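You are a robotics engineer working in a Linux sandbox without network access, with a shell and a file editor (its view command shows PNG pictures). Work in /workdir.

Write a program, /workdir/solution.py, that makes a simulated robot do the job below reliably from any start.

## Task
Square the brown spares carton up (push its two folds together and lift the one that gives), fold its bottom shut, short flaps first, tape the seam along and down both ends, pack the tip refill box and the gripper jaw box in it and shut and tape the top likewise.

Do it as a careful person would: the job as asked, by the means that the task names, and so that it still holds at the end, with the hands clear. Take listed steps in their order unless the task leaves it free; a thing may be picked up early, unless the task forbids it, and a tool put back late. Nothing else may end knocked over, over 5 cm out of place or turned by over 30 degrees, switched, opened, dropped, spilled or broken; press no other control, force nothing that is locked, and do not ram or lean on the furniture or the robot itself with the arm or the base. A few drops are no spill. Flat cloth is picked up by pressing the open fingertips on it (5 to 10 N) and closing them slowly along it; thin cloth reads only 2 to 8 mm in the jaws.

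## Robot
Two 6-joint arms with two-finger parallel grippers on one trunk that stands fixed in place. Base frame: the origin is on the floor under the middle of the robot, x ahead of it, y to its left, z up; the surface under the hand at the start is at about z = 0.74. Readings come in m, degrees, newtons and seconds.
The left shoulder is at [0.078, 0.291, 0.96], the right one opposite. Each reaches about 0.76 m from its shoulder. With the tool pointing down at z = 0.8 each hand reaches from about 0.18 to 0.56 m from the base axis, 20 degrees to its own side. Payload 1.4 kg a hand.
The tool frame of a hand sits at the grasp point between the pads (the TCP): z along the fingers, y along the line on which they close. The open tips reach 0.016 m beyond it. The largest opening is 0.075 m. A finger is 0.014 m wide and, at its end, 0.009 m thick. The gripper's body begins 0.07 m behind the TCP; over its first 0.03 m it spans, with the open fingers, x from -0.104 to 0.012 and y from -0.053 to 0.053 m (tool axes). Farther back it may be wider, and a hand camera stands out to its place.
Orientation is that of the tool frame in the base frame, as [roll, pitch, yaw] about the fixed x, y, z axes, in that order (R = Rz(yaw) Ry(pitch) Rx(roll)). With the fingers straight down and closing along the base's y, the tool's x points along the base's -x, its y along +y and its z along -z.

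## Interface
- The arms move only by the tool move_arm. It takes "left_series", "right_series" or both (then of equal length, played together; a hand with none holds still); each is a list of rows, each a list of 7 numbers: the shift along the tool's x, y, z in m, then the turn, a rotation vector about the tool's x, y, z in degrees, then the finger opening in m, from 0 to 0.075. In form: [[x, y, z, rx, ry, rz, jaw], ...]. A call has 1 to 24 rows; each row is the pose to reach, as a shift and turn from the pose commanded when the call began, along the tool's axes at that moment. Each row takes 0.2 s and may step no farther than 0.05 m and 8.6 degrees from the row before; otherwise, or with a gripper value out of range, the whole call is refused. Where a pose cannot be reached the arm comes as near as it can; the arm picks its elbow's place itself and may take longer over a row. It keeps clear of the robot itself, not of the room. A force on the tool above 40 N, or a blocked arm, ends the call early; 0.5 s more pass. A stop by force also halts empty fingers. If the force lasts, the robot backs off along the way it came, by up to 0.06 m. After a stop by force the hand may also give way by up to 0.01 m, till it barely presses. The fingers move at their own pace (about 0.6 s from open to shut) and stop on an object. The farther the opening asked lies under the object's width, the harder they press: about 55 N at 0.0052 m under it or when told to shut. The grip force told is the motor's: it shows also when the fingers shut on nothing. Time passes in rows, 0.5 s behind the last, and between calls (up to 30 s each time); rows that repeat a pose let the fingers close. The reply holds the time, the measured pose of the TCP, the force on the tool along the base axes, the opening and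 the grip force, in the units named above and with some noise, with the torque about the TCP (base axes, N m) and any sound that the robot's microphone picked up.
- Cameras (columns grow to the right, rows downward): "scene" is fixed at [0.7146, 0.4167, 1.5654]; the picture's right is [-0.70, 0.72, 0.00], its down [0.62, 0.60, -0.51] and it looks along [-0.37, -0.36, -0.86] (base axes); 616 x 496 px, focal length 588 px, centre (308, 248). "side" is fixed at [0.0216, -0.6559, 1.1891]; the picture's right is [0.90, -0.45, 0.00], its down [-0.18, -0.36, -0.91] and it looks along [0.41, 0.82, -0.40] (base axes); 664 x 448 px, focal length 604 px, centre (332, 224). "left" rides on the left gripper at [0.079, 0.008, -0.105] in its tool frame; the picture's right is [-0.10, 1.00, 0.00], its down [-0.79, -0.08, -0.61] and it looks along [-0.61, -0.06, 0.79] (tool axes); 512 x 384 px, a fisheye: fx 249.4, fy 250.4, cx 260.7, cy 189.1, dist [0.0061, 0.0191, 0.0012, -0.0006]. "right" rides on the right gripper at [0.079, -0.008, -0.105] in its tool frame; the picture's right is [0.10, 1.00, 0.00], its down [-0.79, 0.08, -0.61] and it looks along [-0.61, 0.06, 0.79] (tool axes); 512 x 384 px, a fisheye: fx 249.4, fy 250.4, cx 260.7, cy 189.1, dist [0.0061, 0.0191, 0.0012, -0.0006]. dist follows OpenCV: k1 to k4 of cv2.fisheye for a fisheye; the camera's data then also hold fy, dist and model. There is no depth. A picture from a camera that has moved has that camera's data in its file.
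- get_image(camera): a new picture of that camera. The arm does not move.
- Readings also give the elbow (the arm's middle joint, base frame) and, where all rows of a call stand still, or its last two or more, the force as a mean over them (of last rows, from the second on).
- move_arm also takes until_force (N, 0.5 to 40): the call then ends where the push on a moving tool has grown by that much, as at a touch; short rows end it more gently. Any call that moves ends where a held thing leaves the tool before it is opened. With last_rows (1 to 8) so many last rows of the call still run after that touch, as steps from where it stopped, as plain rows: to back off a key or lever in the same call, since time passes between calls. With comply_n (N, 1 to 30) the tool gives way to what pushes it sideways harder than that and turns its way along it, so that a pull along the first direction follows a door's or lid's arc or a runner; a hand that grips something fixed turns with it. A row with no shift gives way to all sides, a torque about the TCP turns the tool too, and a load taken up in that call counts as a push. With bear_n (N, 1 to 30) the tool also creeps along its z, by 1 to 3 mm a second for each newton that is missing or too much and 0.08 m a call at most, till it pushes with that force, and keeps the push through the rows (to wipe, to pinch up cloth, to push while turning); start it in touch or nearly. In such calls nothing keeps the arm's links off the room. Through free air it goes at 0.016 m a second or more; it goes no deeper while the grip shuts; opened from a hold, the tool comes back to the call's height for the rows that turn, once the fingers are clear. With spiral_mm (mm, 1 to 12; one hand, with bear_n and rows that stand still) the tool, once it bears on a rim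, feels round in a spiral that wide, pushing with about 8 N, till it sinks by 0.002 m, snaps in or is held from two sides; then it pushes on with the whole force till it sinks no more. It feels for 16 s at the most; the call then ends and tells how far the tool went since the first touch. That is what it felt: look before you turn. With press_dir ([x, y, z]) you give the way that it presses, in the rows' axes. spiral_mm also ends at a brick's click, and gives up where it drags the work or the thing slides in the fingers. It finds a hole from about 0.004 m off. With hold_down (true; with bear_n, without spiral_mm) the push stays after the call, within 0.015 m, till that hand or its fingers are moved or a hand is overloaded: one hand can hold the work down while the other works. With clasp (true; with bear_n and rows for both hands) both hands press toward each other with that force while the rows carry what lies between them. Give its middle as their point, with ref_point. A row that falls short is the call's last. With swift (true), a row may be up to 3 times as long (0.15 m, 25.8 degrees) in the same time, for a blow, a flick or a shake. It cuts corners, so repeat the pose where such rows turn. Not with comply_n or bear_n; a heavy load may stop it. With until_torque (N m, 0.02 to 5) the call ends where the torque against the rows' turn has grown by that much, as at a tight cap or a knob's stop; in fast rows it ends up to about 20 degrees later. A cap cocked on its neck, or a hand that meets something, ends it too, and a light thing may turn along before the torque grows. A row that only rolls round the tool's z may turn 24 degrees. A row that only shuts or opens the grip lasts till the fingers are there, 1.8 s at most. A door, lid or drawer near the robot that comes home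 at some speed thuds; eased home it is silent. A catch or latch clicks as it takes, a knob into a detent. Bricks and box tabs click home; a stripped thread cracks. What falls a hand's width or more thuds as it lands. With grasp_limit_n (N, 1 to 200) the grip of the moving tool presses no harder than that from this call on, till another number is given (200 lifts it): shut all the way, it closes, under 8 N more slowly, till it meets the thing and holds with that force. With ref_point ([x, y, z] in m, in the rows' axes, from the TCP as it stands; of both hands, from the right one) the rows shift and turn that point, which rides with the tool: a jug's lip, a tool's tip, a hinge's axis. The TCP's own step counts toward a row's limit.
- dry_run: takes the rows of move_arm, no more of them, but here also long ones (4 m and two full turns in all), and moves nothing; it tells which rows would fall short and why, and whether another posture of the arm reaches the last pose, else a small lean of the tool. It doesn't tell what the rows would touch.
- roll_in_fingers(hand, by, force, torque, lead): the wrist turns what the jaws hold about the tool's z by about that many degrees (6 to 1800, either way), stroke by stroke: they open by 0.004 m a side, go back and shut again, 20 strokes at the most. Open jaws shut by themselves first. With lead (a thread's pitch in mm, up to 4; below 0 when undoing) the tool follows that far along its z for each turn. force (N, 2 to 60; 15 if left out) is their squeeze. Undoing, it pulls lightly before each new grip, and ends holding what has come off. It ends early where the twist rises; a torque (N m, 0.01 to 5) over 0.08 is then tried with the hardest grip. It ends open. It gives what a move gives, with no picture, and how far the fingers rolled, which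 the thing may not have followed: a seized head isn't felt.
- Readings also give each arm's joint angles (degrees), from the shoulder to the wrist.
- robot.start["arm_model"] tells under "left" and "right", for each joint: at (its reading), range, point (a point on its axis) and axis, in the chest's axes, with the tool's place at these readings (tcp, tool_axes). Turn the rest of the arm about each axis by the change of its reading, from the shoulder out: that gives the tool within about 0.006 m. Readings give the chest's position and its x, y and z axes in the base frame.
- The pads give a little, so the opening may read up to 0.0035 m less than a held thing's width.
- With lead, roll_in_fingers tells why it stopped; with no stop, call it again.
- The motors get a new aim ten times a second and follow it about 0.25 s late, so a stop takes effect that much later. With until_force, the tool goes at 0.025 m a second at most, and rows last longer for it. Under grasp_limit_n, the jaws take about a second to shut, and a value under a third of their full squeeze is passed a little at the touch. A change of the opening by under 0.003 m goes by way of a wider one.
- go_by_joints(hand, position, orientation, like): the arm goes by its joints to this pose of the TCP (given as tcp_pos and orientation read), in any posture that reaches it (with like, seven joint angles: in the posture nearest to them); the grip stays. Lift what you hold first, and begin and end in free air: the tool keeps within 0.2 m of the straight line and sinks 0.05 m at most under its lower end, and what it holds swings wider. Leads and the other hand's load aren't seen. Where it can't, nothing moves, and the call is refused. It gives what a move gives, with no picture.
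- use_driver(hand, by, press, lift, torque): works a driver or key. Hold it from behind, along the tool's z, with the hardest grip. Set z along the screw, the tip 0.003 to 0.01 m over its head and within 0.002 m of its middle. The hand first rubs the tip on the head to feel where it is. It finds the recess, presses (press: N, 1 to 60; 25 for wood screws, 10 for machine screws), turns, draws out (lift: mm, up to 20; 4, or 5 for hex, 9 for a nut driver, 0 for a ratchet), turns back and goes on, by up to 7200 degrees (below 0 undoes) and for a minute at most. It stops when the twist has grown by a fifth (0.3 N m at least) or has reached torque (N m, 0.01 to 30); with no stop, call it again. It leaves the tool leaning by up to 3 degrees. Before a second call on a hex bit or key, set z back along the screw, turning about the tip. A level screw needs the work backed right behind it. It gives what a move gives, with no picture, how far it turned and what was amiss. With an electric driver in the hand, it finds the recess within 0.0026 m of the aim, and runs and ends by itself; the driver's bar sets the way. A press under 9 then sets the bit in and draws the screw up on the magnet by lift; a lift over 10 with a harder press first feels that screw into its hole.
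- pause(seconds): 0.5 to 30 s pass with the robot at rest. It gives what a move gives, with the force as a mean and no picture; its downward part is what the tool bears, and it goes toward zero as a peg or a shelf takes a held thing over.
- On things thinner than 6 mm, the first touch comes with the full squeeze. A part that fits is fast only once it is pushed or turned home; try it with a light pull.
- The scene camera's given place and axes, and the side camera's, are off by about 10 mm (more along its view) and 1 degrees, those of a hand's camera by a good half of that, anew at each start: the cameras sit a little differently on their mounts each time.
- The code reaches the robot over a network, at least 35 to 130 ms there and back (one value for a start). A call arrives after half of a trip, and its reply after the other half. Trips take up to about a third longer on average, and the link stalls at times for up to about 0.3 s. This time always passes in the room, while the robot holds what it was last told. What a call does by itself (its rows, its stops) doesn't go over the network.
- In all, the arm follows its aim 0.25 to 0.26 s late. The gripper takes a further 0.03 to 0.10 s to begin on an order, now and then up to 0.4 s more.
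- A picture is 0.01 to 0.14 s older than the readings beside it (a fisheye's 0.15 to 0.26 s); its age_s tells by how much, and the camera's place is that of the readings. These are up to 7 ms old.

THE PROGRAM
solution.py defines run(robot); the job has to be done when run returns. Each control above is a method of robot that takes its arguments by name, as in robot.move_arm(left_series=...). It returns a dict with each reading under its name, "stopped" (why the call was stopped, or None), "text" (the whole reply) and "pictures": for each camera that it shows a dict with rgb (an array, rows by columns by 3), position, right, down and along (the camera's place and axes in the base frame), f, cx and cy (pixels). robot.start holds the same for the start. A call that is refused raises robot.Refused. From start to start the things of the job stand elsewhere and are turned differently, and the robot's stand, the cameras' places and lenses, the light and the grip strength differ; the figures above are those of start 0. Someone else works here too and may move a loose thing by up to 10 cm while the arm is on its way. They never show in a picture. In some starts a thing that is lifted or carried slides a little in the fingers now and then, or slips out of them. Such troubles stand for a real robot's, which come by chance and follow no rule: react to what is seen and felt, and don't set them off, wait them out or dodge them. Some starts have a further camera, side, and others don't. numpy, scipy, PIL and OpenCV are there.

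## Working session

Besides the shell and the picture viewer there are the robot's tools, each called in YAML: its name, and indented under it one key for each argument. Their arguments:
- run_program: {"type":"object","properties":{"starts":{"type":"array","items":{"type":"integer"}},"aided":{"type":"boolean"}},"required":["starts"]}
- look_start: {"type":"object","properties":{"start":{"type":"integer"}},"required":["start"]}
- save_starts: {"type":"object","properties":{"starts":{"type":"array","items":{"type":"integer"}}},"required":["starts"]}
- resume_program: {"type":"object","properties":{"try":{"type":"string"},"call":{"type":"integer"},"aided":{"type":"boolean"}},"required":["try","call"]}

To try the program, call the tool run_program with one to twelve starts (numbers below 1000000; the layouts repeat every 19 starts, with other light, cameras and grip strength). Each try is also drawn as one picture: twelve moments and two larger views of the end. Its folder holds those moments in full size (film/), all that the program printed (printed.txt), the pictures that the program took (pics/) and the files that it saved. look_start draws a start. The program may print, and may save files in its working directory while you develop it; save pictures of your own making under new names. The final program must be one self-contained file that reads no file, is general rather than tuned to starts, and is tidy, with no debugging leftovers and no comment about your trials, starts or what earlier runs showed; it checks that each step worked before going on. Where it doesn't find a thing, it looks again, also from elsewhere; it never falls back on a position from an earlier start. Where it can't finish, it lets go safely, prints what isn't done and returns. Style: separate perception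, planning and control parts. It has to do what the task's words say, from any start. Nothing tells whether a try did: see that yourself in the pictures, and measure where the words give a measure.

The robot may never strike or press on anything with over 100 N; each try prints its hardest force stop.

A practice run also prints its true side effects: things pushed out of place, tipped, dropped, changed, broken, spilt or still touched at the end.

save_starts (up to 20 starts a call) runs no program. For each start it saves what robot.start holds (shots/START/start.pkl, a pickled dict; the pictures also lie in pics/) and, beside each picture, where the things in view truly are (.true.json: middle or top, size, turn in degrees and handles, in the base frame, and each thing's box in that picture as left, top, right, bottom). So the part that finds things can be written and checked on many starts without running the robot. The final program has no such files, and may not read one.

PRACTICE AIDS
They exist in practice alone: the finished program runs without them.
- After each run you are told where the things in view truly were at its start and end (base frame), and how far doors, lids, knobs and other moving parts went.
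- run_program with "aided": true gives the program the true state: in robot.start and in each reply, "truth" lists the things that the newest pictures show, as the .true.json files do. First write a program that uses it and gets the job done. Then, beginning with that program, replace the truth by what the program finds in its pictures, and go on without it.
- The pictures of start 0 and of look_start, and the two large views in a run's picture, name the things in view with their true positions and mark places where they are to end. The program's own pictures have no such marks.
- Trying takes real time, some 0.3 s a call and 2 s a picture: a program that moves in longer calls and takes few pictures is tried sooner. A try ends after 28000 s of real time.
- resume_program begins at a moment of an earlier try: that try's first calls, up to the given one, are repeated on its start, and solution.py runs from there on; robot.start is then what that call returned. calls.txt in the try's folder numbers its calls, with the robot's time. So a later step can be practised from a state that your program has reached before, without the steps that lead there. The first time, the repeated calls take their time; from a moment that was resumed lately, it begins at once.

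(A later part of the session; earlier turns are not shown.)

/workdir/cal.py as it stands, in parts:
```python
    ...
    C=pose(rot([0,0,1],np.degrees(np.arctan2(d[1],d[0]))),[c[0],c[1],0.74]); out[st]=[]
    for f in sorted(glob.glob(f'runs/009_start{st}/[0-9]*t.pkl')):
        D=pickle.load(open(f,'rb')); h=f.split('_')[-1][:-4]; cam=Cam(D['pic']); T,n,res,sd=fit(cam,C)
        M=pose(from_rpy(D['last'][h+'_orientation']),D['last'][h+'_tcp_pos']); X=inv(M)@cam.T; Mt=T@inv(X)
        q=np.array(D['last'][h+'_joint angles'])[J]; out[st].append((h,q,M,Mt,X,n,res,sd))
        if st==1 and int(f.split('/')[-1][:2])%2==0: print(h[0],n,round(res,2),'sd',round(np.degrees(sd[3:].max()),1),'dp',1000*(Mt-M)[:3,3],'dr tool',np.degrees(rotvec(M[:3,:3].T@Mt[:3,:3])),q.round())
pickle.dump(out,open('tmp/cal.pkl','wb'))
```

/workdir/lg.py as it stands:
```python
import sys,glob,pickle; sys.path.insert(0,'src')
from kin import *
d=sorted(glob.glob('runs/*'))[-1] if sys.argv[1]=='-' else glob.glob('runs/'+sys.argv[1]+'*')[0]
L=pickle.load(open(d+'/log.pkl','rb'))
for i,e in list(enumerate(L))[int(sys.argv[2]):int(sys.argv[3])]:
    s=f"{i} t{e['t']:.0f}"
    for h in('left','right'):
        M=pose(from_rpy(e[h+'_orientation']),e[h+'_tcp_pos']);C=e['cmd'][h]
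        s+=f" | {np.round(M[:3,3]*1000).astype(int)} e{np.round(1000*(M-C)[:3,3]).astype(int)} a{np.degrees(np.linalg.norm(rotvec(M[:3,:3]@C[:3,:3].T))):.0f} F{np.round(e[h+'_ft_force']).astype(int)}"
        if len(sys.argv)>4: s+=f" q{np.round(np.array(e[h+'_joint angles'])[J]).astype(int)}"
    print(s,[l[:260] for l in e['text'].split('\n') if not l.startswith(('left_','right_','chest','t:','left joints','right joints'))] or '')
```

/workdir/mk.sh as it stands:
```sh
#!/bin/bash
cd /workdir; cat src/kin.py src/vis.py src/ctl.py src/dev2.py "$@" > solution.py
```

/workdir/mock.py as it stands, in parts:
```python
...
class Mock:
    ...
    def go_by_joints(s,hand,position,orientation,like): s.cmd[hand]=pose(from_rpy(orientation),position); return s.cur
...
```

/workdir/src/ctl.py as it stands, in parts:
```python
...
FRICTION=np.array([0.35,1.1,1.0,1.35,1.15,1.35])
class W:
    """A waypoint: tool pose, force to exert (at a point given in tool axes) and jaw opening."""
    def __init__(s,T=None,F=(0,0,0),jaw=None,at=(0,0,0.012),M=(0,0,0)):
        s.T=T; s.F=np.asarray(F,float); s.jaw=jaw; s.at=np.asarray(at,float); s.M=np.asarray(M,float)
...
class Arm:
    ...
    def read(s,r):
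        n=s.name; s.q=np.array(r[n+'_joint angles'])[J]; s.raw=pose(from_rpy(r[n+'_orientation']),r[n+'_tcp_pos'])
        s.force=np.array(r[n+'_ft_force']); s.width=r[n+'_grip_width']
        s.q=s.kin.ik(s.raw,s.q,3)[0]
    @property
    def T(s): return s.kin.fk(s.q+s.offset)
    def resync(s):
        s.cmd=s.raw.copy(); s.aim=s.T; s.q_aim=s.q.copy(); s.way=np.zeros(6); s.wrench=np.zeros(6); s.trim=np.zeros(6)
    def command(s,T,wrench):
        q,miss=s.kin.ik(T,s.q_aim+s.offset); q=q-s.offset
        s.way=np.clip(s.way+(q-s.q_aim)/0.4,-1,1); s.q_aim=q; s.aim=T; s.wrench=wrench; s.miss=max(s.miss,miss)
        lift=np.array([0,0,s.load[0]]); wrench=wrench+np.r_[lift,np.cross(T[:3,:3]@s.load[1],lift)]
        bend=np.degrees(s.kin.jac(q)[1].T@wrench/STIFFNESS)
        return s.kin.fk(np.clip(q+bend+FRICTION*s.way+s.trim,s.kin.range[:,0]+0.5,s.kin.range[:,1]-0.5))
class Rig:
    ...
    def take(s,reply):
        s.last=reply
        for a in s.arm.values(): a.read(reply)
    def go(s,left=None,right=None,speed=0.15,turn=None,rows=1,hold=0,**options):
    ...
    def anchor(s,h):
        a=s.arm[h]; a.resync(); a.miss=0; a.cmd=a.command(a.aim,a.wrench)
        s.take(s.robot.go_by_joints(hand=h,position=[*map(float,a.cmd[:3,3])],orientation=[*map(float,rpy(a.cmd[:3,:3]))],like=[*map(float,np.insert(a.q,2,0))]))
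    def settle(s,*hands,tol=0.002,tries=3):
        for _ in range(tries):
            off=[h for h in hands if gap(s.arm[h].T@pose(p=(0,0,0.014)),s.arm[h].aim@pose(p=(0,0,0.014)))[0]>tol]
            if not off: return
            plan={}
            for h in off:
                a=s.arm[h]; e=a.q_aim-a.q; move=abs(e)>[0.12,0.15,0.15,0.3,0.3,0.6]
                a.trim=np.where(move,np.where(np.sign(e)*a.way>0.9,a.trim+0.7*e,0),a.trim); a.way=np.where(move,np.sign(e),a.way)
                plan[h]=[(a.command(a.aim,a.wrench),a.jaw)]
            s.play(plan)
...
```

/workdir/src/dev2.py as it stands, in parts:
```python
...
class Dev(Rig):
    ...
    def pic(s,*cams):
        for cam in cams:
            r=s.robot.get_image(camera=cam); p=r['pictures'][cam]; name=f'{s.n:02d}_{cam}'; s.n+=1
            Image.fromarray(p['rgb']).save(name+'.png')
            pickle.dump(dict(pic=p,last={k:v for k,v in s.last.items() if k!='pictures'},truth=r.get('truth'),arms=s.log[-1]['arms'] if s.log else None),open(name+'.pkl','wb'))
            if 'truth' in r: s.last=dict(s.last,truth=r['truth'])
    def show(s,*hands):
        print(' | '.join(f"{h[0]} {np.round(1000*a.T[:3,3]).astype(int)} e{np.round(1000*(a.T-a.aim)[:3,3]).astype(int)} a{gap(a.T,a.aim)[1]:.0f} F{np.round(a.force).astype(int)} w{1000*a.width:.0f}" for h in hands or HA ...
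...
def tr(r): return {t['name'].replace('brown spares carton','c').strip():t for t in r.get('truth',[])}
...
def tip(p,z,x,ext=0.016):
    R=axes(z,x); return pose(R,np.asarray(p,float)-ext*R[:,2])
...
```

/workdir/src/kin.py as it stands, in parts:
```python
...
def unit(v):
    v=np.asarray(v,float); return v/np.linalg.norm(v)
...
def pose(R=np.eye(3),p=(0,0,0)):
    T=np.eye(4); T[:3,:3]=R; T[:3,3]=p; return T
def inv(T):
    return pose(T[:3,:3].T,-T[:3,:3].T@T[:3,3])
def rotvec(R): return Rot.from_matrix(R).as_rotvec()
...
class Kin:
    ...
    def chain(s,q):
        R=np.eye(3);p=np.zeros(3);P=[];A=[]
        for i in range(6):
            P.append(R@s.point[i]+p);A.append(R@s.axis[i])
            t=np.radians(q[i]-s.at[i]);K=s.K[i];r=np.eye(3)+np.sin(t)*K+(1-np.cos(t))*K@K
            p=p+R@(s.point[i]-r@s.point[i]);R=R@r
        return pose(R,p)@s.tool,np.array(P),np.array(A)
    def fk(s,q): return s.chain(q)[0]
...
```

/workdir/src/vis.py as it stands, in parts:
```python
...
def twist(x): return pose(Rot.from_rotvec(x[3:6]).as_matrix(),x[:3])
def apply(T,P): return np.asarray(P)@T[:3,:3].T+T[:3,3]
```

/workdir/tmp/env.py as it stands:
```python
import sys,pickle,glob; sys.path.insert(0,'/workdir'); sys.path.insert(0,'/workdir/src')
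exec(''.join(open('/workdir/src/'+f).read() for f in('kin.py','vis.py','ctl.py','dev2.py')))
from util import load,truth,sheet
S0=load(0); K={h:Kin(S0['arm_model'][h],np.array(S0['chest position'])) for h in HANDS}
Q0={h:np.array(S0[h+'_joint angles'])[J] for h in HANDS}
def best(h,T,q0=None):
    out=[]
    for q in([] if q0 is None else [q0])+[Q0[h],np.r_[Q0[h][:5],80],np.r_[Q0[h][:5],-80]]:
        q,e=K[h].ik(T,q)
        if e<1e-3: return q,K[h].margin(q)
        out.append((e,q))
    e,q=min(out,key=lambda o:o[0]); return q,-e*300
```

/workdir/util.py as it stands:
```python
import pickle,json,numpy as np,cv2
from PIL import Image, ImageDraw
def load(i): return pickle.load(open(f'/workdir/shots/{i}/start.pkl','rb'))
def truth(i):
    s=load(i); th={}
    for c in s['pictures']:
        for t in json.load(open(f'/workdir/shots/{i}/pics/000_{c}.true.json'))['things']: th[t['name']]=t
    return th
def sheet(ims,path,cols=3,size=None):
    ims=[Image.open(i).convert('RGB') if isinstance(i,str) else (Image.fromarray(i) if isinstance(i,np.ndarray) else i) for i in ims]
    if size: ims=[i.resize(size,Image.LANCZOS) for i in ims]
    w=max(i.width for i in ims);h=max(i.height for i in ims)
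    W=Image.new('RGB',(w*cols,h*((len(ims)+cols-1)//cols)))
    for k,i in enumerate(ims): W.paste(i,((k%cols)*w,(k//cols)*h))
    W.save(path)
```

```bash
cd /workdir; sed -e 's/009_start/017_start/' -e "s/if st==1 and int.*//" -e "s#tmp/cal.pkl#tmp/cal17.pkl#" -e "s/out\[st\].append((h,q,M,Mt,X,n,res,sd))/out[st].append((h,q,M,Mt,X,n,res,sd,D['arms'][h],T))/" cal.py > tmp/cal4.py; time python3 tmp/cal4.py; cat > tmp/cal5.py <<'E'
exec(open('/workdir/tmp/env.py').read())
from scipy.optimize import least_squares
np.set_printoptions(precision=1,suppress=True,linewidth=200)
out=pickle.load(open('tmp/cal17.pkl','rb'))
def grav(k,q):
    T,P,A=k.chain(q); ms=[(1,(P[1]+P[2])/2,1.4),(2,(P[2]+P[3])/2,1.0),(3,P[4],0.45),(4,P[5],0.4),(5,apply(T,[-0.044,0,-0.1]),0.7)]
    return np.array([sum(np.cross(p-P[j],[0,0,-9.81*m])@A[j] for i,p,m in ms if i>=j) for j in range(6)])
for st in out:
    for h in K:
        D=[o for o in out[st] if o[0]==h and o[5]>70 and o[6]<0.35 and np.degrees(o[7][3:].max())<0.8]; k=K[h]
        G=np.array([grav(k,o[1]) for o in D]); S=np.array([np.clip(o[8]['way'],-1,1) for o in D]); Q=np.array([o[1] for o in D])
        F={'dir':S,'flex':G,'sgn':np.tanh(G/0.1),'scale':(Q-Q.mean(0))/50}
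        for name in([],['dir'],['dir','flex'],['dir','sgn'],['dir','scale'],['dir','base'],['dir','scale','base','flex']):
            fs=[F[n] for n in name if n in F]
            def res(x,raw=False):
                r=[]
                for i,o in enumerate(D):
                    dq=x[:6]+sum(x[18+6*j:24+6*j]*f[i] for j,f in enumerate(fs))
                    Tm=twist(np.r_[x[12:15]/1000,np.radians(x[15:18])]*('base' in name))@o[2]@inv(k.fk(o[1]))@k.fk(o[1]+dq)@twist(np.r_[x[6:9]/1000,np.radians(x[9:12])])
                    E=inv(Tm)@o[3]; far=np.array([0,0,0.12,1]); 
                    r.append(np.r_[1000*((E@far)[:3]-far[:3]),np.degrees(rotvec(E[:3,:3]))*2] if not raw else np.r_[1000*E[:3,3],np.degrees(rotvec(E[:3,:3]))])
                return np.array(r) if raw else np.r_[np.concatenate(r),x[:6]/3,x[6:9]/8,x[9:12]/1,x[12:15]/8,x[15:]/2]
            x=least_squares(res,np.zeros(18+6*len(fs))).x
            print(st,h[0],len(D),'+'.join(name),'rms',np.sqrt((res(x,True)**2).mean(0)),'off',x[:6],'cam',x[6:12],x[12:18] if 'base' in name else '',*x[18:].reshape(-1,6))
E
time python3 tmp/cal5.py
```

```text
1 l 36  rms [1.5 2.4 1.4 0.5 0.4 0.4] off [ 1.  -0.2  1.  -1.7  2.1 -1.9] cam [ -0.5  -1.1 -13.2  -0.1  -0.2   0.2] 
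1 l 36 dir rms [1.5 2.1 1.4 0.4 0.3 0.3] off [ 1.  -0.1  0.7 -1.4  2.1 -1.8] cam [ -0.1  -1.1 -13.3  -0.   -0.4   0.2]  [-0.2 -0.   0.  -0.2 -0.2 -0.4]
1 l 36 dir+flex rms [1.5 2.  1.3 0.4 0.3 0.3] off [ 1.  -0.4  1.3 -1.6  2.1 -1.8] cam [  0.2  -1.  -12.3  -0.   -0.4   0.2]  [-0.1 -0.1 -0.  -0.1 -0.2 -0.4] [ 0.   0.  -0.1  0.6 -0.1 -0. ]
1 l 36 dir+sgn rms [1.5 2.1 1.4 0.4 0.3 0.3] off [ 1.  -0.   0.5 -1.7  2.1 -1.8] cam [  0.   -1.1 -13.4  -0.   -0.3   0.2]  [-0.1 -0.   0.  -0.2 -0.2 -0.4] [ 0.  -0.   0.2  0.2 -0.1 -0.1]
1 l 36 dir+scale rms [1.5 2.1 1.3 0.4 0.3 0.3] off [ 1.  -0.2  0.5 -1.2  2.1 -1.8] cam [  0.3  -1.  -12.5   0.   -0.4   0.2]  [-0.1 -0.1  0.  -0.1 -0.2 -0.3] [-0.2 -0.1 -0.3 -0.8 -0.1 -0.1]
1 l 36 dir+base rms [1.5 2.1 1.3 0.4 0.3 0.2] off [-0.2  0.2  1.  -1.5  2.1 -2. ] cam [ -0.2  -0.8 -15.2   0.   -0.4   0.2] [ 2.5 -6.4 -0.2 -0.3 -0.4 -1. ] [-0.1 -0.   0.  -0.2 -0.2 -0.4]
1 l 36 dir+scale+base+flex rms [1.5 2.  1.1 0.4 0.3 0.2] off [-0.5 -1.8  3.1 -1.7  2.3 -2. ] cam [ -0.1  -0.9 -13.3   0.1  -0.4   0.2] [ 3.3 -8.1 -0.9 -0.3 -0.4 -1.3] [-0.1 -0.1  0.  -0.2 -0.2 -0.3] [ 0.4 -0.3 -0.3 -0.1 -1.3 -0. ] [ 0.   0.1 -0.2  0.7 -2.2 -0. ]
1 r 20  rms [2.7 3.6 2.1 0.8 0.9 0.8] off [-0.4  0.8 -0.3  1.4  1.4 -0.8] cam [-10.1   4.7  10.4   0.6   0.1  -0.1] 
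1 r 20 dir rms [2.2 3.  1.8 0.6 0.6 0.4] off [-0.3  1.6 -2.1  3.   1.7 -0.7] cam [-8.5  3.2 10.8  0.2  0.1 -0.1]  [-0.2 -0.  -0.  -0.7 -0.3 -0.6]
1 r 20 dir+flex rms [2.  2.7 1.9 0.5 0.6 0.4] off [-0.3  1.5 -0.1  1.9  1.7 -0.7] cam [-7.9  3.7 10.8 -0.1  0.  -0.1]  [-0.2  0.1  0.3 -0.3 -0.4 -0.7] [ 0.   0.  -0.4  2.1 -0.4 -0. ]
1 r 20 dir+sgn rms [2.  3.  1.8 0.6 0.6 0.4] off [-0.3  1.3 -1.5  0.9  1.7 -0.7] cam [-8.7  3.4  9.2  0.1 -0.  -0.1]  [-0.2 -0.  -0.  -0.7 -0.3 -0.6] [ 0.   0.6 -0.7  2.  -0.3 -0.1]
1 r 20 dir+scale rms [1.9 2.6 1.7 0.6 0.6 0.3] off [-0.4  2.  -3.3  4.2  1.9 -0.8] cam [-7.2  4.2 11.8 -0.4  0.  -0.1]  [-0.1  0.1  0.3 -0.1 -0.3 -0.5] [-0.5  0.2 -0.3 -2.5 -0.3 -0.2]
1 r 20 dir+base rms [1.8 2.7 1.7 0.5 0.6 0.3] off [-0.4  0.7  0.2  1.7  1.9 -0.8] cam [-7.2  3.2  7.9 -0.3 -0.2 -0.1] [-0.4 -0.5  4.9 -0.4  0.4  0.1] [-0.1  0.   0.  -0.4 -0.3 -0.6]
1 r 20 dir+scale+base+flex rms [1.8 2.3 1.6 0.3 0.6 0.3] off [-1.3  0.8  0.6  2.3  1.8 -0.5] cam [-7.   4.1 11.7 -0.5 -0.1 -0.1] [ 4.9 -1.3  0.7 -0.3 -0.1  1.1] [-0.1  0.1  0.4  0.  -0.3 -0.4] [ 0.2  1.3 -0.5 -1.8 -0.5 -0.3] [-0.  -0.1 -0.1  1.1 -0.1 -0. ]
12 l 33  rms [3.3 4.1 2.4 1.1 1.1 1.3] off [ 0.1 -0.2  2.5 -2.2  0.9 -1.6] cam [-3.2 -1.6 -5.6 -1.   0.4  0.2] 
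12 l 33 dir rms [2.3 3.  1.8 0.7 0.6 0.6] off [ 0.1  0.1  0.7 -0.4  1.  -1.6] cam [-1.9 -0.6 -0.3 -1.   0.1  0.2]  [-0.1 -0.2  0.1 -0.7 -0.4 -0.9]
12 l 33 dir+flex rms [2.  2.3 1.6 0.6 0.7 0.6] off [ 0.1  1.3  2.9  0.1  1.  -1.6] cam [-0.9 -0.3  2.1 -1.  -0.1  0.2]  [-0.2  0.   0.1 -0.6 -0.5 -0.9] [-0.  -0.1 -0.6  1.8 -0.4 -0. ]
12 l 33 dir+sgn rms [2.2 2.9 1.9 0.7 0.7 0.7] off [ 0.1  0.1  0.6 -0.7  1.  -1.6] cam [-1.7 -0.6 -1.6 -1.   0.2  0.2]  [-0.2 -0.2  0.1 -0.7 -0.5 -0.9] [ 0.   0.1  0.3  0.1 -0.3 -0.1]
12 l 33 dir+scale rms [2.  1.9 1.4 0.6 0.6 0.5] off [ 0.2  0.3 -1.   1.5  1.  -1.6] cam [-0.6  0.2  4.9 -1.  -0.2  0.2]  [-0.1  0.   0.1 -0.5 -0.5 -0.7] [-0.2  0.   0.5 -1.6 -0.4 -0.4]
12 l 33 dir+base rms [2.  2.3 1.6 0.7 0.6 0.5] off [-0.9 -0.9  2.6 -0.9  0.7 -1.6] cam [-1.7  0.7 -5.8 -0.7 -0.1  0.2] [ 5.9  4.1 -4.6  0.6 -0.3 -0.9] [-0.1 -0.   0.1 -0.7 -0.4 -0.9]
12 l 33 dir+scale+base+flex rms [1.9 1.7 1.2 0.6 0.6 0.5] off [-0.9 -0.4  1.6  1.   0.9 -1.5] cam [-0.9  0.9  2.6 -0.8 -0.2  0.2] [ 6.3  0.4 -3.5  0.2 -0.4 -1. ] [-0.1  0.1  0.1 -0.5 -0.5 -0.7] [ 0.3  0.9  0.5 -1.  -0.4 -0.4] [-0.  -0.1 -0.2  0.7  0.5 -0. ]
12 r 32  rms [3.7 3.1 2.8 0.8 1.  0.9] off [ 0.4  0.9  0.3 -1.3  1.1 -2.3] cam [-1.8  4.9 -3.7  0.7 -0.5 -0.3] 
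12 r 32 dir rms [3.3 2.6 2.9 0.6 0.7 0.6] off [ 0.3  0.8 -0.3 -0.4  1.2 -2.4] cam [-0.9  4.9 -1.4  0.6 -0.6 -0.3]  [-0.1 -0.   0.  -0.6 -0.3 -0.7]
12 r 32 dir+flex rms [3.1 2.5 2.8 0.6 0.6 0.6] off [ 0.4  0.3  1.  -0.7  1.5 -2.3] cam [-0.7  4.8 -0.7  0.5 -0.6 -0.3]  [-0.1 -0.1  0.  -0.5 -0.5 -0.7] [ 0.   0.1 -0.3  0.8 -1.3 -0. ]
12 r 32 dir+sgn rms [3.2 2.5 2.8 0.7 0.7 0.6] off [ 0.4  0.8 -0.3  0.1  1.4 -2.3] cam [-0.7  4.9 -3.2  0.6 -0.6 -0.3]  [-0.1 -0.1  0.  -0.6 -0.4 -0.7] [-0.   0.4 -0.1 -0.6 -0.4 -0.1]
12 r 32 dir+scale rms [3.1 2.4 2.9 0.7 0.6 0.5] off [ 0.4  0.7 -0.4 -0.2  1.4 -2.3] cam [-0.6  4.7 -0.7  0.5 -0.5 -0.3]  [-0.1 -0.1  0.  -0.5 -0.5 -0.7] [ 0.3  0.1 -0.3 -0.8  0.8 -0. ]
12 r 32 dir+base rms [3.1 2.4 2.7 0.6 0.5 0.5] off [-0.5  1.3  0.6 -1.3  1.1 -2.3] cam [-0.7  3.8  0.2  0.2 -0.7 -0.3] [ 4.9 -4.9  5.1 -0.4 -0.5  0.7] [-0.1 -0.   0.  -0.6 -0.4 -0.6]
12 r 32 dir+scale+base+flex rms [3.  2.4 2.6 0.6 0.5 0.5] off [-0.5  1.4  3.4 -3.1  1.1 -2.3] cam [-0.1  3.7  4.3  0.2 -0.6 -0.3] [ 4.7 -4.7 11.  -0.3 -0.6  0.8] [-0.1 -0.1  0.  -0.5 -0.5 -0.6] [ 0.6 -0.6 -0.2  0.9  0.6 -0.1] [-0.   0.  -0.5  2.2  0.9  0. ]
real	0m12.882s
user	0m12.273s
sys	0m0.606s

real	2m9.921s
user	2m9.994s
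sys	0m0.084s
```

```bash
cd /workdir
cat > src/model.py <<'E'
TABLE=0.74
LONG,WIDE,BOARD,FLAP,SLOT=0.21,0.14,0.0039,0.0712,0.003
SIDES=('front','right','back','left'); ENDS={'bottom':-1,'top':1}
RIM={'front':0.0507,'back':0.0507,'left':0.0468,'right':0.0468}
class Carton:
    """Axes: x along the long walls to the right wall, y to the top end, z from the front wall to the back wall."""
    def __init__(s,T,wall=90.,flaps=None):
        s.T=T; s.wall=wall; s.flaps={(e,n):0. for e in ENDS for n in SIDES}; s.flaps.update(flaps or {})
    def side(s,n):
        "middle of the inner face, direction along it, outward normal, half length (carton axes)"
        a=np.radians(s.wall); w=np.array([np.cos(a),0,np.sin(a)]); X=np.array([1.,0,0]); k=1 if n in('back','right') else -1
        if n in('front','back'): return k*w*WIDE/2,X,np.array([0,0,k*1.]),LONG/2
        return k*X*LONG/2,w,k*np.array([w[2],0,-w[0]]),WIDE/2
    def panels(s):
        "name -> middle of the inner face, two half axes, outward normal (carton axes)"
        out={}; Y=np.array([0,1.,0])
        for n in SIDES:
            m,t,o,h=s.side(n); out['wall',n]=(m,t*h,Y*RIM[n],o)
            for e,k in ENDS.items():
                f=np.radians(s.flaps[e,n]); d=k*Y*np.cos(f)-o*np.sin(f)
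                out[e,n]=(m+k*Y*RIM[n]+d*FLAP/2,t*(h-SLOT),d*FLAP/2,o*np.cos(f)+k*Y*np.sin(f))
        return out
E
cat >> src/dev2.py <<'E'
OFFSETS={1:([1,-.1,.7,-1.4,2.1,-1.8],[-.3,1.2,-1,2,1.6,-.7]),12:([.1,.1,.7,-.4,1,-1.6],[.3,.8,-.3,-.4,1.2,-2.4])}
def true_carton(r,old=None):
    t=tr(r); C=Carton(np.eye(4),old.wall if old else 2.,old.flaps if old else None); P=[];Q=[]
    for n in('left','right'):
        if f'c {n} wall' in t: C.wall=t[f'c {n} wall']['now']
    if 'c back wall' in t: C.wall=180-t['c back wall']['now']
    for k in C.flaps:
        if f'c {k[1]} {k[0]} flap' in t: C.flaps[k]=t[f'c {k[1]} {k[0]} flap']['now']
    for k,(m,a,b,o) in C.panels().items():
        name='c' if k==('wall','front') else f'c {k[1]} wall' if k[0]=='wall' else f'c {k[1]} {k[0]} flap'
        if name in t: P.append(m+o*BOARD/2); Q.append(t[name]['centre'])
    if len(P)<3: print('few parts',len(P)); return old
    P=np.array(P);Q=np.array(Q); R=Rot.align_vectors(Q-Q.mean(0),P-P.mean(0))[0].as_matrix(); C.T=pose(R,Q.mean(0)-R@P.mean(0)); C.err=abs(apply(C.T,P)-Q).max()
    return C
def cshow(C,tag=''):
    R=C.T[:3,:3]; print(tag,np.round(1000*C.T[:3,3]).astype(int),f"yaw{np.degrees(np.arctan2(R[1,0],R[0,0])):.0f} uz{R[2,0]:.2f} v{np.round(R[:,1],2)} wall{C.wall:.0f}",*[e[0].upper()+':'+','.join(f'{n[0]}{C.flaps[e,n]:.0f}' for n in SIDES) for e in ENDS])
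def see(d,tag='',cam='scene'):
    if cam: d.pic(cam)
    old=d.mem.get('C'); C=true_carton(d.last,Carton(*old) if old else None); d.mem['C']=(C.T,C.wall,dict(C.flaps)); cshow(C,tag)
    if d.log: d.log[-1]['mem']=copy.deepcopy(d.mem); pickle.dump(d.log,open('log.pkl','wb'))
    return C
E
python3 - <<'E'
s=open('src/ctl.py').read()
s=s.replace("class W:","BACKLASH=np.array([0.15,0,0,0.5,0.35,0.65])\nclass W:")
s=s.replace("s.kin.fk(s.q+s.offset)\n","s.kin.fk(s.q+s.offset-BACKLASH*s.way)\n")
s=s.replace("s.cmd=s.raw.copy(); s.aim=s.T; s.q_aim=s.q.copy(); s.way=np.zeros(6);","s.way=np.zeros(6); s.cmd=s.raw.copy(); s.aim=s.T; s.q_aim=s.q.copy();")
s=s.replace("q+bend+FRICTION*s.way","q+bend+(FRICTION+BACKLASH)*s.way")
s=s.replace("e=a.q_aim-a.q;","e=a.q_aim-a.q+BACKLASH*a.way;")
s=s.replace("s.kin.range[:,0]+0.5,s.kin.range[:,1]-0.5","s.kin.range[:,0]+2,s.kin.range[:,1]-2")
s=s.replace("""        s.take(s.robot.go_by_joints(""","""        try: s.take(s.robot.go_by_joints(""").replace("np.insert(a.q,2,0))]))\n","np.insert(a.q,2,0))]))\n        except s.robot.Refused: a.cmd=a.raw.copy()\n")
open('src/ctl.py','w').write(s)
E
sed -i 's#src/ctl.py src/dev2.py#src/ctl.py src/model.py src/dev2.py#' mk.sh; sed -i "s#'ctl.py','dev2.py'#'ctl.py','model.py','dev2.py'#" tmp/env.py
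python3 - <<'E'
exec(open('/workdir/tmp/env.py').read())
for run in('011_start13','016_start1'):
    L=pickle.load(open(f'runs/{run}/log.pkl','rb'))
    for e in L[::3]:
        C=true_carton(e)
        if C: cshow(C,round(C.err,4))
E
cat exp4.py; python3 lg.py 011 0 30 | cut -c1-150
```

```text
0.0004 [337 -85 814] yaw-102 uz-0.14 v[ 0.98 -0.21  0.01] wall60 B:f0,r-0,b-0,l0 T:f1,r0,b-0,l-0
0.0007 [329 -89 816] yaw-99 uz-0.15 v[ 0.99 -0.15 -0.  ] wall62 B:f0,r-0,b-0,l0 T:f1,r0,b0,l-0
0.0005 [332 -44 825] yaw-100 uz-0.14 v[ 0.98 -0.18 -0.  ] wall115 B:f0,r-0,b-0,l0 T:f1,r0,b0,l1
0.0007 [329 -36 840] yaw-102 uz-0.26 v[ 0.98 -0.21  0.  ] wall98 B:f0,r-0,b-0,l-0 T:f1,r0,b-0,l1
0.0006 [332 -19 851] yaw-102 uz-0.25 v[ 0.97 -0.23  0.12] wall96 B:f1,r-0,b-0,l-0 T:f1,r0,b-0,l2
0.0005 [335   2 857] yaw-101 uz-0.25 v[ 0.96 -0.23  0.17] wall116 B:f1,r-0,b0,l-0 T:f1,r0,b-0,l2
0.0005 [436  20 746] yaw-106 uz-0.00 v[ 0.96 -0.27  0.  ] wall2 B:f0,r-0,b0,l0 T:f0,r-0,b0,l0
0.0006 [436  20 746] yaw-106 uz0.00 v[ 0.96 -0.27  0.  ] wall2 B:f0,r-0,b0,l0 T:f0,r0,b0,l0
0.0006 [436  20 746] yaw-106 uz0.00 v[ 0.96 -0.27  0.  ] wall2 B:f0,r-0,b0,l0 T:f0,r0,b0,l0
0.0006 [436  20 746] yaw-106 uz0.00 v[ 0.96 -0.27  0.  ] wall2 B:f0,r-0,b0,l0 T:f0,r0,b0,l0
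0.0006 [436  20 747] yaw-106 uz-0.03 v[ 0.96 -0.27 -0.  ] wall2 B:f-0,r0,b0,l0 T:f0,r0,b0,l0
0.0005 [436  20 746] yaw-106 uz-0.00 v[ 0.96 -0.27 -0.  ] wall2 B:f0,r-0,b0,l0 T:f0,r0,b0,l0
0.0005 [436  21 746] yaw-106 uz0.00 v[ 0.96 -0.27  0.  ] wall2 B:f0,r-0,b0,l0 T:f0,r0,b0,l0
0.0005 [436  21 746] yaw-106 uz0.00 v[ 0.96 -0.27  0.  ] wall2 B:f0,r0,b0,l0 T:f0,r0,b0,l0
0.0005 [436  20 747] yaw-106 uz-0.03 v[ 0.96 -0.27 -0.  ] wall2 B:f0,r0,b0,l0 T:f0,r0,b0,l0
def run(robot):
    d=Dev(robot); c=np.array([0.376,0.007,0.74]); u=rot(Z,-103)[:,0]; v=np.cross(Z,u)
    def H(tilt,sg,du,z,x=None):
        s,k=np.sin(np.radians(tilt)),np.cos(np.radians(tilt))
        return tip(c+u*du+Z*z,sg*u*s-Z*k,-v if x is None else x)
    d.go(H(20,1,-0.13,0.01,u),H(45,-1,0.23,0.04)); d.pic('scene'); cstate(d.last,'released'); d.pause(3); cstate(d.last,'3s')
    d.go(H(55,1,-0.15,0.03))
    d.go(W(H(55,1,-0.107,0.002),-4*Z),speed=0.05)
    for th in(70,90,105,120):
        a=np.radians(th); d.go(right=H(55,-1,0.105+0.09*np.cos(a)+0.008,0.09*np.sin(a)),speed=0.05); cstate(d.last,str(th)); d.show()
        if th in(90,120): d.pic('scene')
        d.go(right=H(55,-1,0.105+0.09*np.cos(a-0.8)+0.008,0.09*np.sin(a-0.8)),speed=0.05); d.pause(1); cstate(d.last,'   back')
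    d.go(H(30,1,-0.17,0.12),H(30,-1,0.2,0.12)); d.pause(10); d.pic('scene','side','right'); cstate(d.last,'end')
0 t14 | [368  70 781] e[-38 -69  16] a18 F[-2  1  1] | [ 310 -205  791] e[-12  23   0] a5 F[ 0 -1 -2] 
1 t18 | [367  70 781] e[-39 -69  16] a19 F[-2  1  0] | [ 312 -207  788] e[-10  21  -4] a3 F[ 2 -1 -1] 
2 t22 | [378  92 788] e[-35 -74   9] a21 F[-2 -1  0] | [ 312 -207  787] e[-10  21  -4] a3 F[ 1 -1 -1] 
3 t24 | [366  62 771] e[-37 -62  20] a18 F[ 1 15 10] | [ 313 -208  789] e[-9 21 -2] a3 F[ 0 -5  2] 
4 t27 | [366  53 769] e[-37 -71  18] a18 F[ 0 12  3] | [ 318 -144  819] e[-23   2 -14] a6 F[ -2 -13  -1] 
5 t28 | [363  48 768] e[-40 -76  17] a19 F[1 4 5] | [ 316 -173  791] e[-13  23   5] a5 F[-1  0  2] 
6 t30 | [363  48 768] e[-40 -76  17] a19 F[0 6 5] | [ 316 -174  791] e[-13  22   5] a5 F[-1 -1  2] 
7 t33 | [368  56 766] e[-35 -68  15] a18 F[ 1 16  8] | [ 323 -117  813] e[-25  -1 -26] a8 F[ -5 -17   1] 
8 t35 | [361  45 768] e[-42 -79  17] a19 F[0 3 3] | [ 316 -157  810] e[-17  21  -2] a5 F[-2  0  1] 
9 t37 | [361  45 768] e[-42 -79  17] a19 F[0 4 4] | [ 316 -158  810] e[-17  21  -2] a4 F[-2  0  2] 
10 t39 | [365  49 770] e[-38 -75  19] a19 F[2 7 2] | [319 -88 818] e[-34   5 -18] a8 F[-4 -8 -2] 
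11 t41 | [362  45 770] e[-41 -79  19] a20 F[2 3 4] | [ 322 -142  826] e[-15  19  -1] a4 F[-1  0  0] 
12 t43 | [362  45 770] e[-41 -79  19] a20 F[1 4 5] | [ 321 -142  826] e[-16  19  -1] a4 F[0 0 1] 
13 t45 | [370  54 772] e[-33 -70  20] a20 F[ 5 11  2] | [315 -70 811] e[-43   2 -16] a10 F[ -7 -14   3] 
14 t48 | [360  42 771] e[-43 -82  20] a20 F[0 3 3] | [ 326 -121  834] e[-16  19  -2] a4 F[ 1  0 -2] 
15 t49 | [360  42 771] e[-43 -82  20] a20 F[0 3 4] | [ 325 -121  835] e[-17  18  -1] a4 F[ 1  0 -1] 
16 t51 | [401 133 877] e[-15 -48   3] a21 F[0 1 0] | [ 325 -174  875] e[-5 22  1] a5 F[ 0  1 -1] 
17 t62 | [398 137 879] e[-19 -44   5] a20 F[-1 -1 -1] | [ 320 -178  875] e[-10  18   1] a4 F[-1  0 -1] 
```

```bash
cd /workdir; cut -c1-110 runs/011_start13/printed.txt | grep -v "^l "; python3 - <<'E'
exec(open('/workdir/tmp/env.py').read())
L=pickle.load(open(f'runs/011_start13/log.pkl','rb'))
for e in L:
    C=true_carton(e)
    if C: cshow(C,round(e['t'],1))
E
```

```text
NO LOG MATCH
released C[0.346, -0.043, 0.757] y-102 t8 rw59 lw59 B:l0,r-0,f0,b-0 T:l-0,r0,f1,b-0
3s C[0.346, -0.043, 0.757] y-101 t8 rw58 lw58 B:l0,r-0,f0,b-0 T:l-0,r0,f1,b-0
70 C[0.331, -0.058, 0.772] y-101 t1 rw131 lw131 B:l0,r-0,f0,b-0 T:l3,r0,f1,b0
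   back C[0.328, -0.064, 0.757] y-100 t8 rw115 lw115 B:l0,r-0,f0,b-0 T:l1,r0,f1,b0
90 C[0.336, -0.036, 0.767] y-103 t9 rw135 lw135 B:l0,r-0,f0,b-0 T:l1,r0,f1,b-0
   back C[0.331, -0.027, 0.769] y-102 t15 rw98 lw98 B:l-0,r-0,f0,b-0 T:l1,r0,f1,b-0
105 C[0.333, -0.002, 0.782] y-106 t19 rw135 lw135 B:l-0,r-0,f1,b-0 T:l1,r0,f1,b-0
   back C[0.342, -0.011, 0.781] y-101 t16 rw96 lw96 B:l-0,r-0,f1,b-0 T:l2,r0,f1,b-0
120 C[0.332, 0.016, 0.78] y-112 t22 rw135 lw135 B:l-0,r-0,f1,b0 T:l2,r0,f1,b-0
   back C[0.344, -0.014, 0.787] y-101 t18 rw116 lw116 B:l-0,r-0,f1,b0 T:l2,r0,f1,b-0
end C[0.369, 0.055, 0.742] y-104 t0 rw73 lw73 B:l0,r-0,f1,b0 T:l1,r0,f1,b-0
14.1 [337 -85 814] yaw-102 uz-0.14 v[ 0.98 -0.21  0.01] wall60 B:f0,r-0,b-0,l0 T:f1,r0,b-0,l-0
17.9 [337 -87 812] yaw-101 uz-0.14 v[ 0.98 -0.2   0.01] wall58 B:f0,r-0,b-0,l0 T:f1,r0,b-0,l-0
21.9 [334 -76 819] yaw-98 uz-0.16 v[ 0.99 -0.15  0.08] wall50 B:f0,r-0,b-0,l0 T:f1,r0,b0,l-0
23.8 [329 -89 816] yaw-99 uz-0.15 v[ 0.99 -0.15 -0.  ] wall62 B:f0,r-0,b-0,l0 T:f1,r0,b0,l-0
26.6 [339 -12 826] yaw-101 uz0.00 v[ 0.98 -0.2   0.02] wall131 B:f0,r-0,b-0,l0 T:f1,r0,b0,l3
28.5 [332 -44 825] yaw-100 uz-0.14 v[ 0.98 -0.18 -0.  ] wall115 B:f0,r-0,b-0,l0 T:f1,r0,b0,l1
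30.1 [332 -44 825] yaw-100 uz-0.14 v[ 0.98 -0.18 -0.  ] wall115 B:f0,r-0,b-0,l0 T:f1,r0,b0,l1
32.7 [340   7 824] yaw-103 uz-0.12 v[ 0.97 -0.23  0.1 ] wall135 B:f0,r-0,b-0,l0 T:f1,r0,b-0,l1
35.0 [329 -36 840] yaw-102 uz-0.26 v[ 0.98 -0.21  0.  ] wall98 B:f0,r-0,b-0,l-0 T:f1,r0,b-0,l1
36.6 [329 -36 840] yaw-102 uz-0.26 v[ 0.98 -0.21  0.  ] wall98 B:f0,r-0,b-0,l-0 T:f1,r0,b-0,l1
39.2 [338  29 846] yaw-106 uz-0.31 v[ 0.95 -0.31  0.08] wall135 B:f1,r-0,b-0,l-0 T:f1,r0,b-0,l1
41.2 [332 -19 851] yaw-101 uz-0.25 v[ 0.97 -0.22  0.12] wall96 B:f1,r-0,b-0,l-0 T:f1,r0,b-0,l2
42.8 [332 -19 851] yaw-102 uz-0.25 v[ 0.97 -0.23  0.12] wall96 B:f1,r-0,b-0,l-0 T:f1,r0,b-0,l2
45.4 [342  41 846] yaw-112 uz-0.37 v[ 0.93 -0.37  0.  ] wall135 B:f1,r-0,b0,l-0 T:f1,r0,b-0,l2
47.7 [335   1 857] yaw-101 uz-0.26 v[ 0.96 -0.23  0.17] wall116 B:f1,r-0,b0,l-0 T:f1,r0,b-0,l2
49.3 [335   2 857] yaw-101 uz-0.25 v[ 0.96 -0.23  0.17] wall116 B:f1,r-0,b0,l-0 T:f1,r0,b-0,l2
50.9 [352 -15 842] yaw-104 uz-0.52 v[ 0.97 -0.24 -0.  ] wall71 B:f1,r-0,b0,l-0 T:f1,r0,b-0,l2
61.5 [364  35 810] yaw-104 uz-0.00 v[ 0.97 -0.24  0.  ] wall73 B:f1,r-0,b0,l0 T:f1,r0,b-0,l1
```

```bash
cd /workdir; cat > exp7.py <<'E'
def run(robot):
    d=Dev(robot); d.arm['left'].offset,d.arm['right'].offset=map(np.array,OFFSETS[1])
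    for a in d.arm.values(): a.aim=a.T
    C=see(d,'start',None); u,v=C.T[:3,0],C.T[:3,1]; u=unit(u*[1,1,0]); v=np.cross(Z,u)
    c=apply(C.T,C.side('front')[0]); c[2]=TABLE
    def H(tilt,sg,du,z):
        s,k=np.sin(np.radians(tilt)),np.cos(np.radians(tilt))
        return tip(c+u*du+Z*z,sg*u*s-Z*k,-v)
    L=lambda du,z:H(50,1,du,z); R=lambda du,z:H(45,-1,du,z)
    d.go([W(L(-0.13,0.1),jaw=0),L(-0.13,0.03)],[W(R(0.27,0.1),jaw=0),R(0.27,0.03)]); d.show()
    d.go(W(L(-0.13,0),-4*Z),W(R(0.27,0),-4*Z),speed=0.05)
    zl=(d.arm['left'].T-L(0,0))[2,3]; zr=(d.arm['right'].T-R(0,0))[2,3]; print('touch',round(zl,4),round(zr,4))
    d.go(W(L(-0.10,zl),-3*Z+3*u),W(R(0.24,zr),-3*Z-3*u),speed=0.03)
    ul=(d.arm['left'].T-L(0,0))[:3,3]@u; ur=(d.arm['right'].T-R(0,0))[:3,3]@u; print('meet',round(ul,4),round(ur,4))
    for N,z in((12,0.0),(12,0.025),(18,0.03),(24,0.03),(30,0.03)):
        d.go(W(L(ul,zl),N*u-3*Z),W(R(ur,zr+z),-N*u+(N*z/0.35+1 if z else -1)*Z),speed=0.03)
        d.show(); C=see(d,f'N{N}',None)
        if C.wall>8: break
    else: return
    d.pic('scene')
E
./mk.sh exp7.py; python3 mock.py 1 | grep -i -E "mock|reach|Error"
```

```text
out of reach left 0.054 [ -5.  89.  15.  89.  42. -27.]
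out of reach left 0.036 [ -5.  93.  14.  89.  42. -27.]
out of reach left 0.022 [ -2.  89.  30.  81.  41. -23.]
mock ok 8 12.8
```

run_program:
  starts: [1]
  aided: true

```text
start 1: the program ran to its end; ended at 15 s after 8 calls; force stops 0; side effects: spares right is still touched; spares back is still touched; spares left is still touched; picture: runs/018_start1/film.png
truly, at the start (base frame, m): brown spares carton middle [0.455, 0.088, 0.742], turned -106.0 degrees; tip refill box middle [0.516, 0.347, 0.761], turned 1.0 degrees; brown spares carton inside top [0.412, 0.1, 0.813], turned -106.0 degrees; gripper jaw box middle [0.578, -0.242, 0.758], turned -132.0 degrees; blue tape gun middle [0.38, -0.329, 0.769], turned -82.0 degrees; brown spares carton right wall middle [0.407, -0.081, 0.744], turned to 2.0 degrees (shut 90.0, open 0.0); brown spares carton right bottom flap middle [0.328, -0.058, 0.744], turned to -0.0 degrees (shut 90.0, open 0.0); brown spares carton right top flap middle [0.486, -0.103, 0.744], turned to -0.0 degrees (shut 90.0, open 0.0); brown spares carton back wall middle [0.417, -0.047, 0.751], turned to 178.0 degrees (shut 90.0, open 0.0); brown spares carton back bottom flap middle [0.334, -0.023, 0.751], turned to 0.0 degrees (shut 90.0, open 0.0); brown spares carton left bottom flap middle [0.385, 0.144, 0.748], turned to 0.0 degrees (shut 90.0, open 0.0)
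truly, at the end (base frame, m): brown spares carton middle [0.455, 0.092, 0.753], turned -106.0 degrees; tip refill box middle [0.516, 0.347, 0.761], turned 1.0 degrees; brown spares carton inside top [0.414, 0.112, 0.825], turned -106.0 degrees; gripper jaw box middle [0.578, -0.242, 0.758], turned -132.0 degrees; brown spares carton left wall middle [0.465, 0.126, 0.756], turned to 2.0 degrees (shut 90.0, open 0.0); brown spares carton right wall middle [0.407, -0.075, 0.775], turned to 2.0 degrees (shut 90.0, open 0.0); brown spares carton left top flap middle [0.544, 0.104, 0.756], turned to 0.0 degrees (shut 90.0, open 0.0); brown spares carton back wall middle [0.417, -0.041, 0.778], turned to 178.0 degrees (shut 90.0, open 0.0); brown spares carton left bottom flap middle [0.385, 0.149, 0.756], turned to 0.0 degrees (shut 90.0, open 0.0); brown spares carton right bottom flap middle [0.328, -0.052, 0.775], turned to -0.0 degrees (shut 90.0, open 0.0); brown spares carton front top flap middle [0.538, 0.068, 0.753], turned to 0.0 degrees (shut 90.0, open 0.0); brown spares carton back top flap middle [0.5, -0.064, 0.778], turned to 0.0 degrees (shut 90.0, open 0.0); brown spares carton front bottom flap middle [0.372, 0.116, 0.753], turned to 0.0 degrees (shut 90.0, open 0.0); brown spares carton back bottom flap middle [0.334, -0.017, 0.778], turned to 0.0 degrees (shut 90.0, open 0.0); blue tape gun middle [0.379, -0.329, 0.769], turned -80.0 degrees; leaflet middle [0.739, 0.114, 0.873], turned -89.0 degrees
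truly, parts that move: brown spares carton right wall turns from 90 (shut) to 0 (open) degrees: 2 at the start, 2 to 2 on the way, 2 at the end; brown spares carton right bottom flap turns from 90 (shut) to 0 (open) degrees: -0 at the start, -0 to -0 on the way, -0 at the end; brown spares carton right top flap turns from 90 (shut) to 0 (open) degrees: -0 at the start, -0 to -0 on the way, -0 at the end; brown spares carton back wall turns from 90 (shut) to 0 (open) degrees: 178 at the start, 178 to 178 on the way, 178 at the end; brown spares carton back bottom flap turns from 90 (shut) to 0 (open) degrees: 0 at the start, 0 to 0 on the way, 0 at the end; brown spares carton left bottom flap turns from 90 (shut) to 0 (open) degrees: 0 at the start, 0 to 0 on the way, 0 at the end; brown spares carton left wall turns from 90 (shut) to 0 (open) degrees: 2 at the start, 2 to 2 on the way, 2 at the end; brown spares carton left top flap turns from 90 (shut) to 0 (open) degrees: 0 at the start, 0 to 0 on the way, 0 at the end
start [436  20 746] yaw-106 uz-0.00 v[ 0.96 -0.27 -0.  ] wall2 B:f0,r-0,b0,l0 T:f0,r-0,b0,l0
out of reach left 0.054 [ -5.  89.  15.  89.  42. -27.]
l [529 227 758] e[ 35   2 -22] a12 F[-2  0 -1] w0 | r [ 372 -182  781] e[-6  1 -1] a2 F[0 0 0] w0
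out of reach left 0.036 [ -5.  93.  14.  89.  42. -27.]
touch 0.0023 0.0021
out of reach left 0.024 [ -2.  83.  34.  82.  41. -23.]
meet -0.108 0.2516
l [496 197 754] e[ 8 -7  2] a3 F[0 7 4] w0 | r [ 387 -164  756] e[4 1 2] a1 F[-2 -7  0] w0
N12 [436  24 746] yaw-106 uz0.00 v[ 0.96 -0.27 -0.  ] wall2 B:f0,r-0,b0,l0 T:f0,r-0,b0,l0
l [496 197 754] e[ 8 -7  2] a3 F[-1  9  4] w0 | r [ 387 -162  783] e[4 3 5] a2 F[-2 -9 -1] w0
N12 [435  25 759] yaw-106 uz0.07 v[ 0.96 -0.28  0.  ] wall2 B:f0,r-0,b0,l0 T:f0,r-0,b0,l0
l [495 195 754] e[ 7 -8  2] a3 F[ 4 15  5] w0 | r [ 388 -160  791] e[5 5 8] a3 F[ -2 -15   0] w0
N18 [436  25 764] yaw-106 uz0.10 v[ 0.96 -0.27  0.  ] wall2 B:f0,r-0,b0,l0 T:f0,r-0,b0,l0
l [494 194 755] e[  6 -10   2] a3 F[ 4 20  8] w0 | r [ 387 -157  795] e[ 4  8 11] a3 F[ -5 -18   0] w0
N24 [436  26 765] yaw-106 uz0.11 v[ 0.96 -0.28 -0.  ] wall2 B:f0,r-0,b0,l0 T:f0,r-0,b0,l0
l [494 192 755] e[  6 -11   2] a3 F[ 3 24  7] w0 | r [ 388 -156  797] e[ 5  9 13] a4 F[ -8 -23   1] w0
N30 [436  26 766] yaw-106 uz0.11 v[ 0.96 -0.28 -0.  ] wall2 B:f0,r-0,b0,l0 T:f0,r-0,b0,l0
```

```bash
cd /workdir
cat > exp7.py <<'E'
def run(robot):
    d=Dev(robot); d.arm['left'].offset,d.arm['right'].offset=map(np.array,OFFSETS[1])
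    for a in d.arm.values(): a.aim=a.T
    C=see(d,'start',None); u=unit(C.T[:3,0]*[1,1,0]); v=np.cross(Z,u)
    c=apply(C.T,C.side('front')[0]); c[2]=TABLE
    def H(tilt,sg,du,z,jaw=0):
        s,k=np.sin(np.radians(tilt)),np.cos(np.radians(tilt))
        return tip(c+u*du+Z*z+(sg*u*k+Z*s)*jaw/2,sg*u*s-Z*k,-v)
    L=lambda du,z:H(30,1,du,z); R=lambda du,z:H(30,-1,du,z,0.03)
    d.go([W(L(-0.125,0.1),jaw=0),L(-0.125,0.03)],[W(R(0.265,0.1),jaw=0.03),R(0.265,0.03)]); d.show()
    for h in(0.005,0.003,0.007,0.001):
        d.go(W(L(-0.125,0),-4*Z),W(R(0.265,0),-4*Z),speed=0.05)
        zl=(d.arm['left'].T-L(0,0))[2,3]; zr=(d.arm['right'].T-R(0,0))[2,3]; print('touch',round(zl,4),round(zr,4))
        d.go(right=R(0.265,zr+h),speed=0.03)
        d.go(W(L(-0.103,zl),-3*Z+2*u),W(R(0.243,zr+h),-2*u),speed=0.02)
        ul=(d.arm['left'].T-L(0,0))[:3,3]@u; ur=(d.arm['right'].T-R(0,0))[:3,3]@u; z0=(d.arm['right'].T-R(0,0))[2,3]; print('meet',round(ul,4),round(ur,4),'h',round(z0-zr,4))
        for N,z in((8,0.0),(10,0.04),(14,0.04),(18,0.04),(22,0.04),(26,0.04),(30,0.04)):
            d.go(W(L(ul,zl),N*u-(3+N*z/0.35)*Z),W(R(ur-z*z/0.7,z0+z),-N*u+(N*z/0.35+0.5 if z else 0)*Z),speed=0.04)
            C=true_carton(d.last)
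            if C.wall>8: break
        d.show(); C=see(d,f'N{N}',None)
        if C.wall>8: break
        d.go(W(L(ul,zl),8*u),W(R(ur,z0),-8*u),speed=0.05)
        d.go(L(-0.125,0.01),R(0.265,0.01),speed=0.05)
    d.pic('scene','side')
E
./mk.sh exp7.py; python3 mock.py 1 | grep -i -E "mock|reach|Error"
```

```text
mock ok 49 60.099999999999994
```

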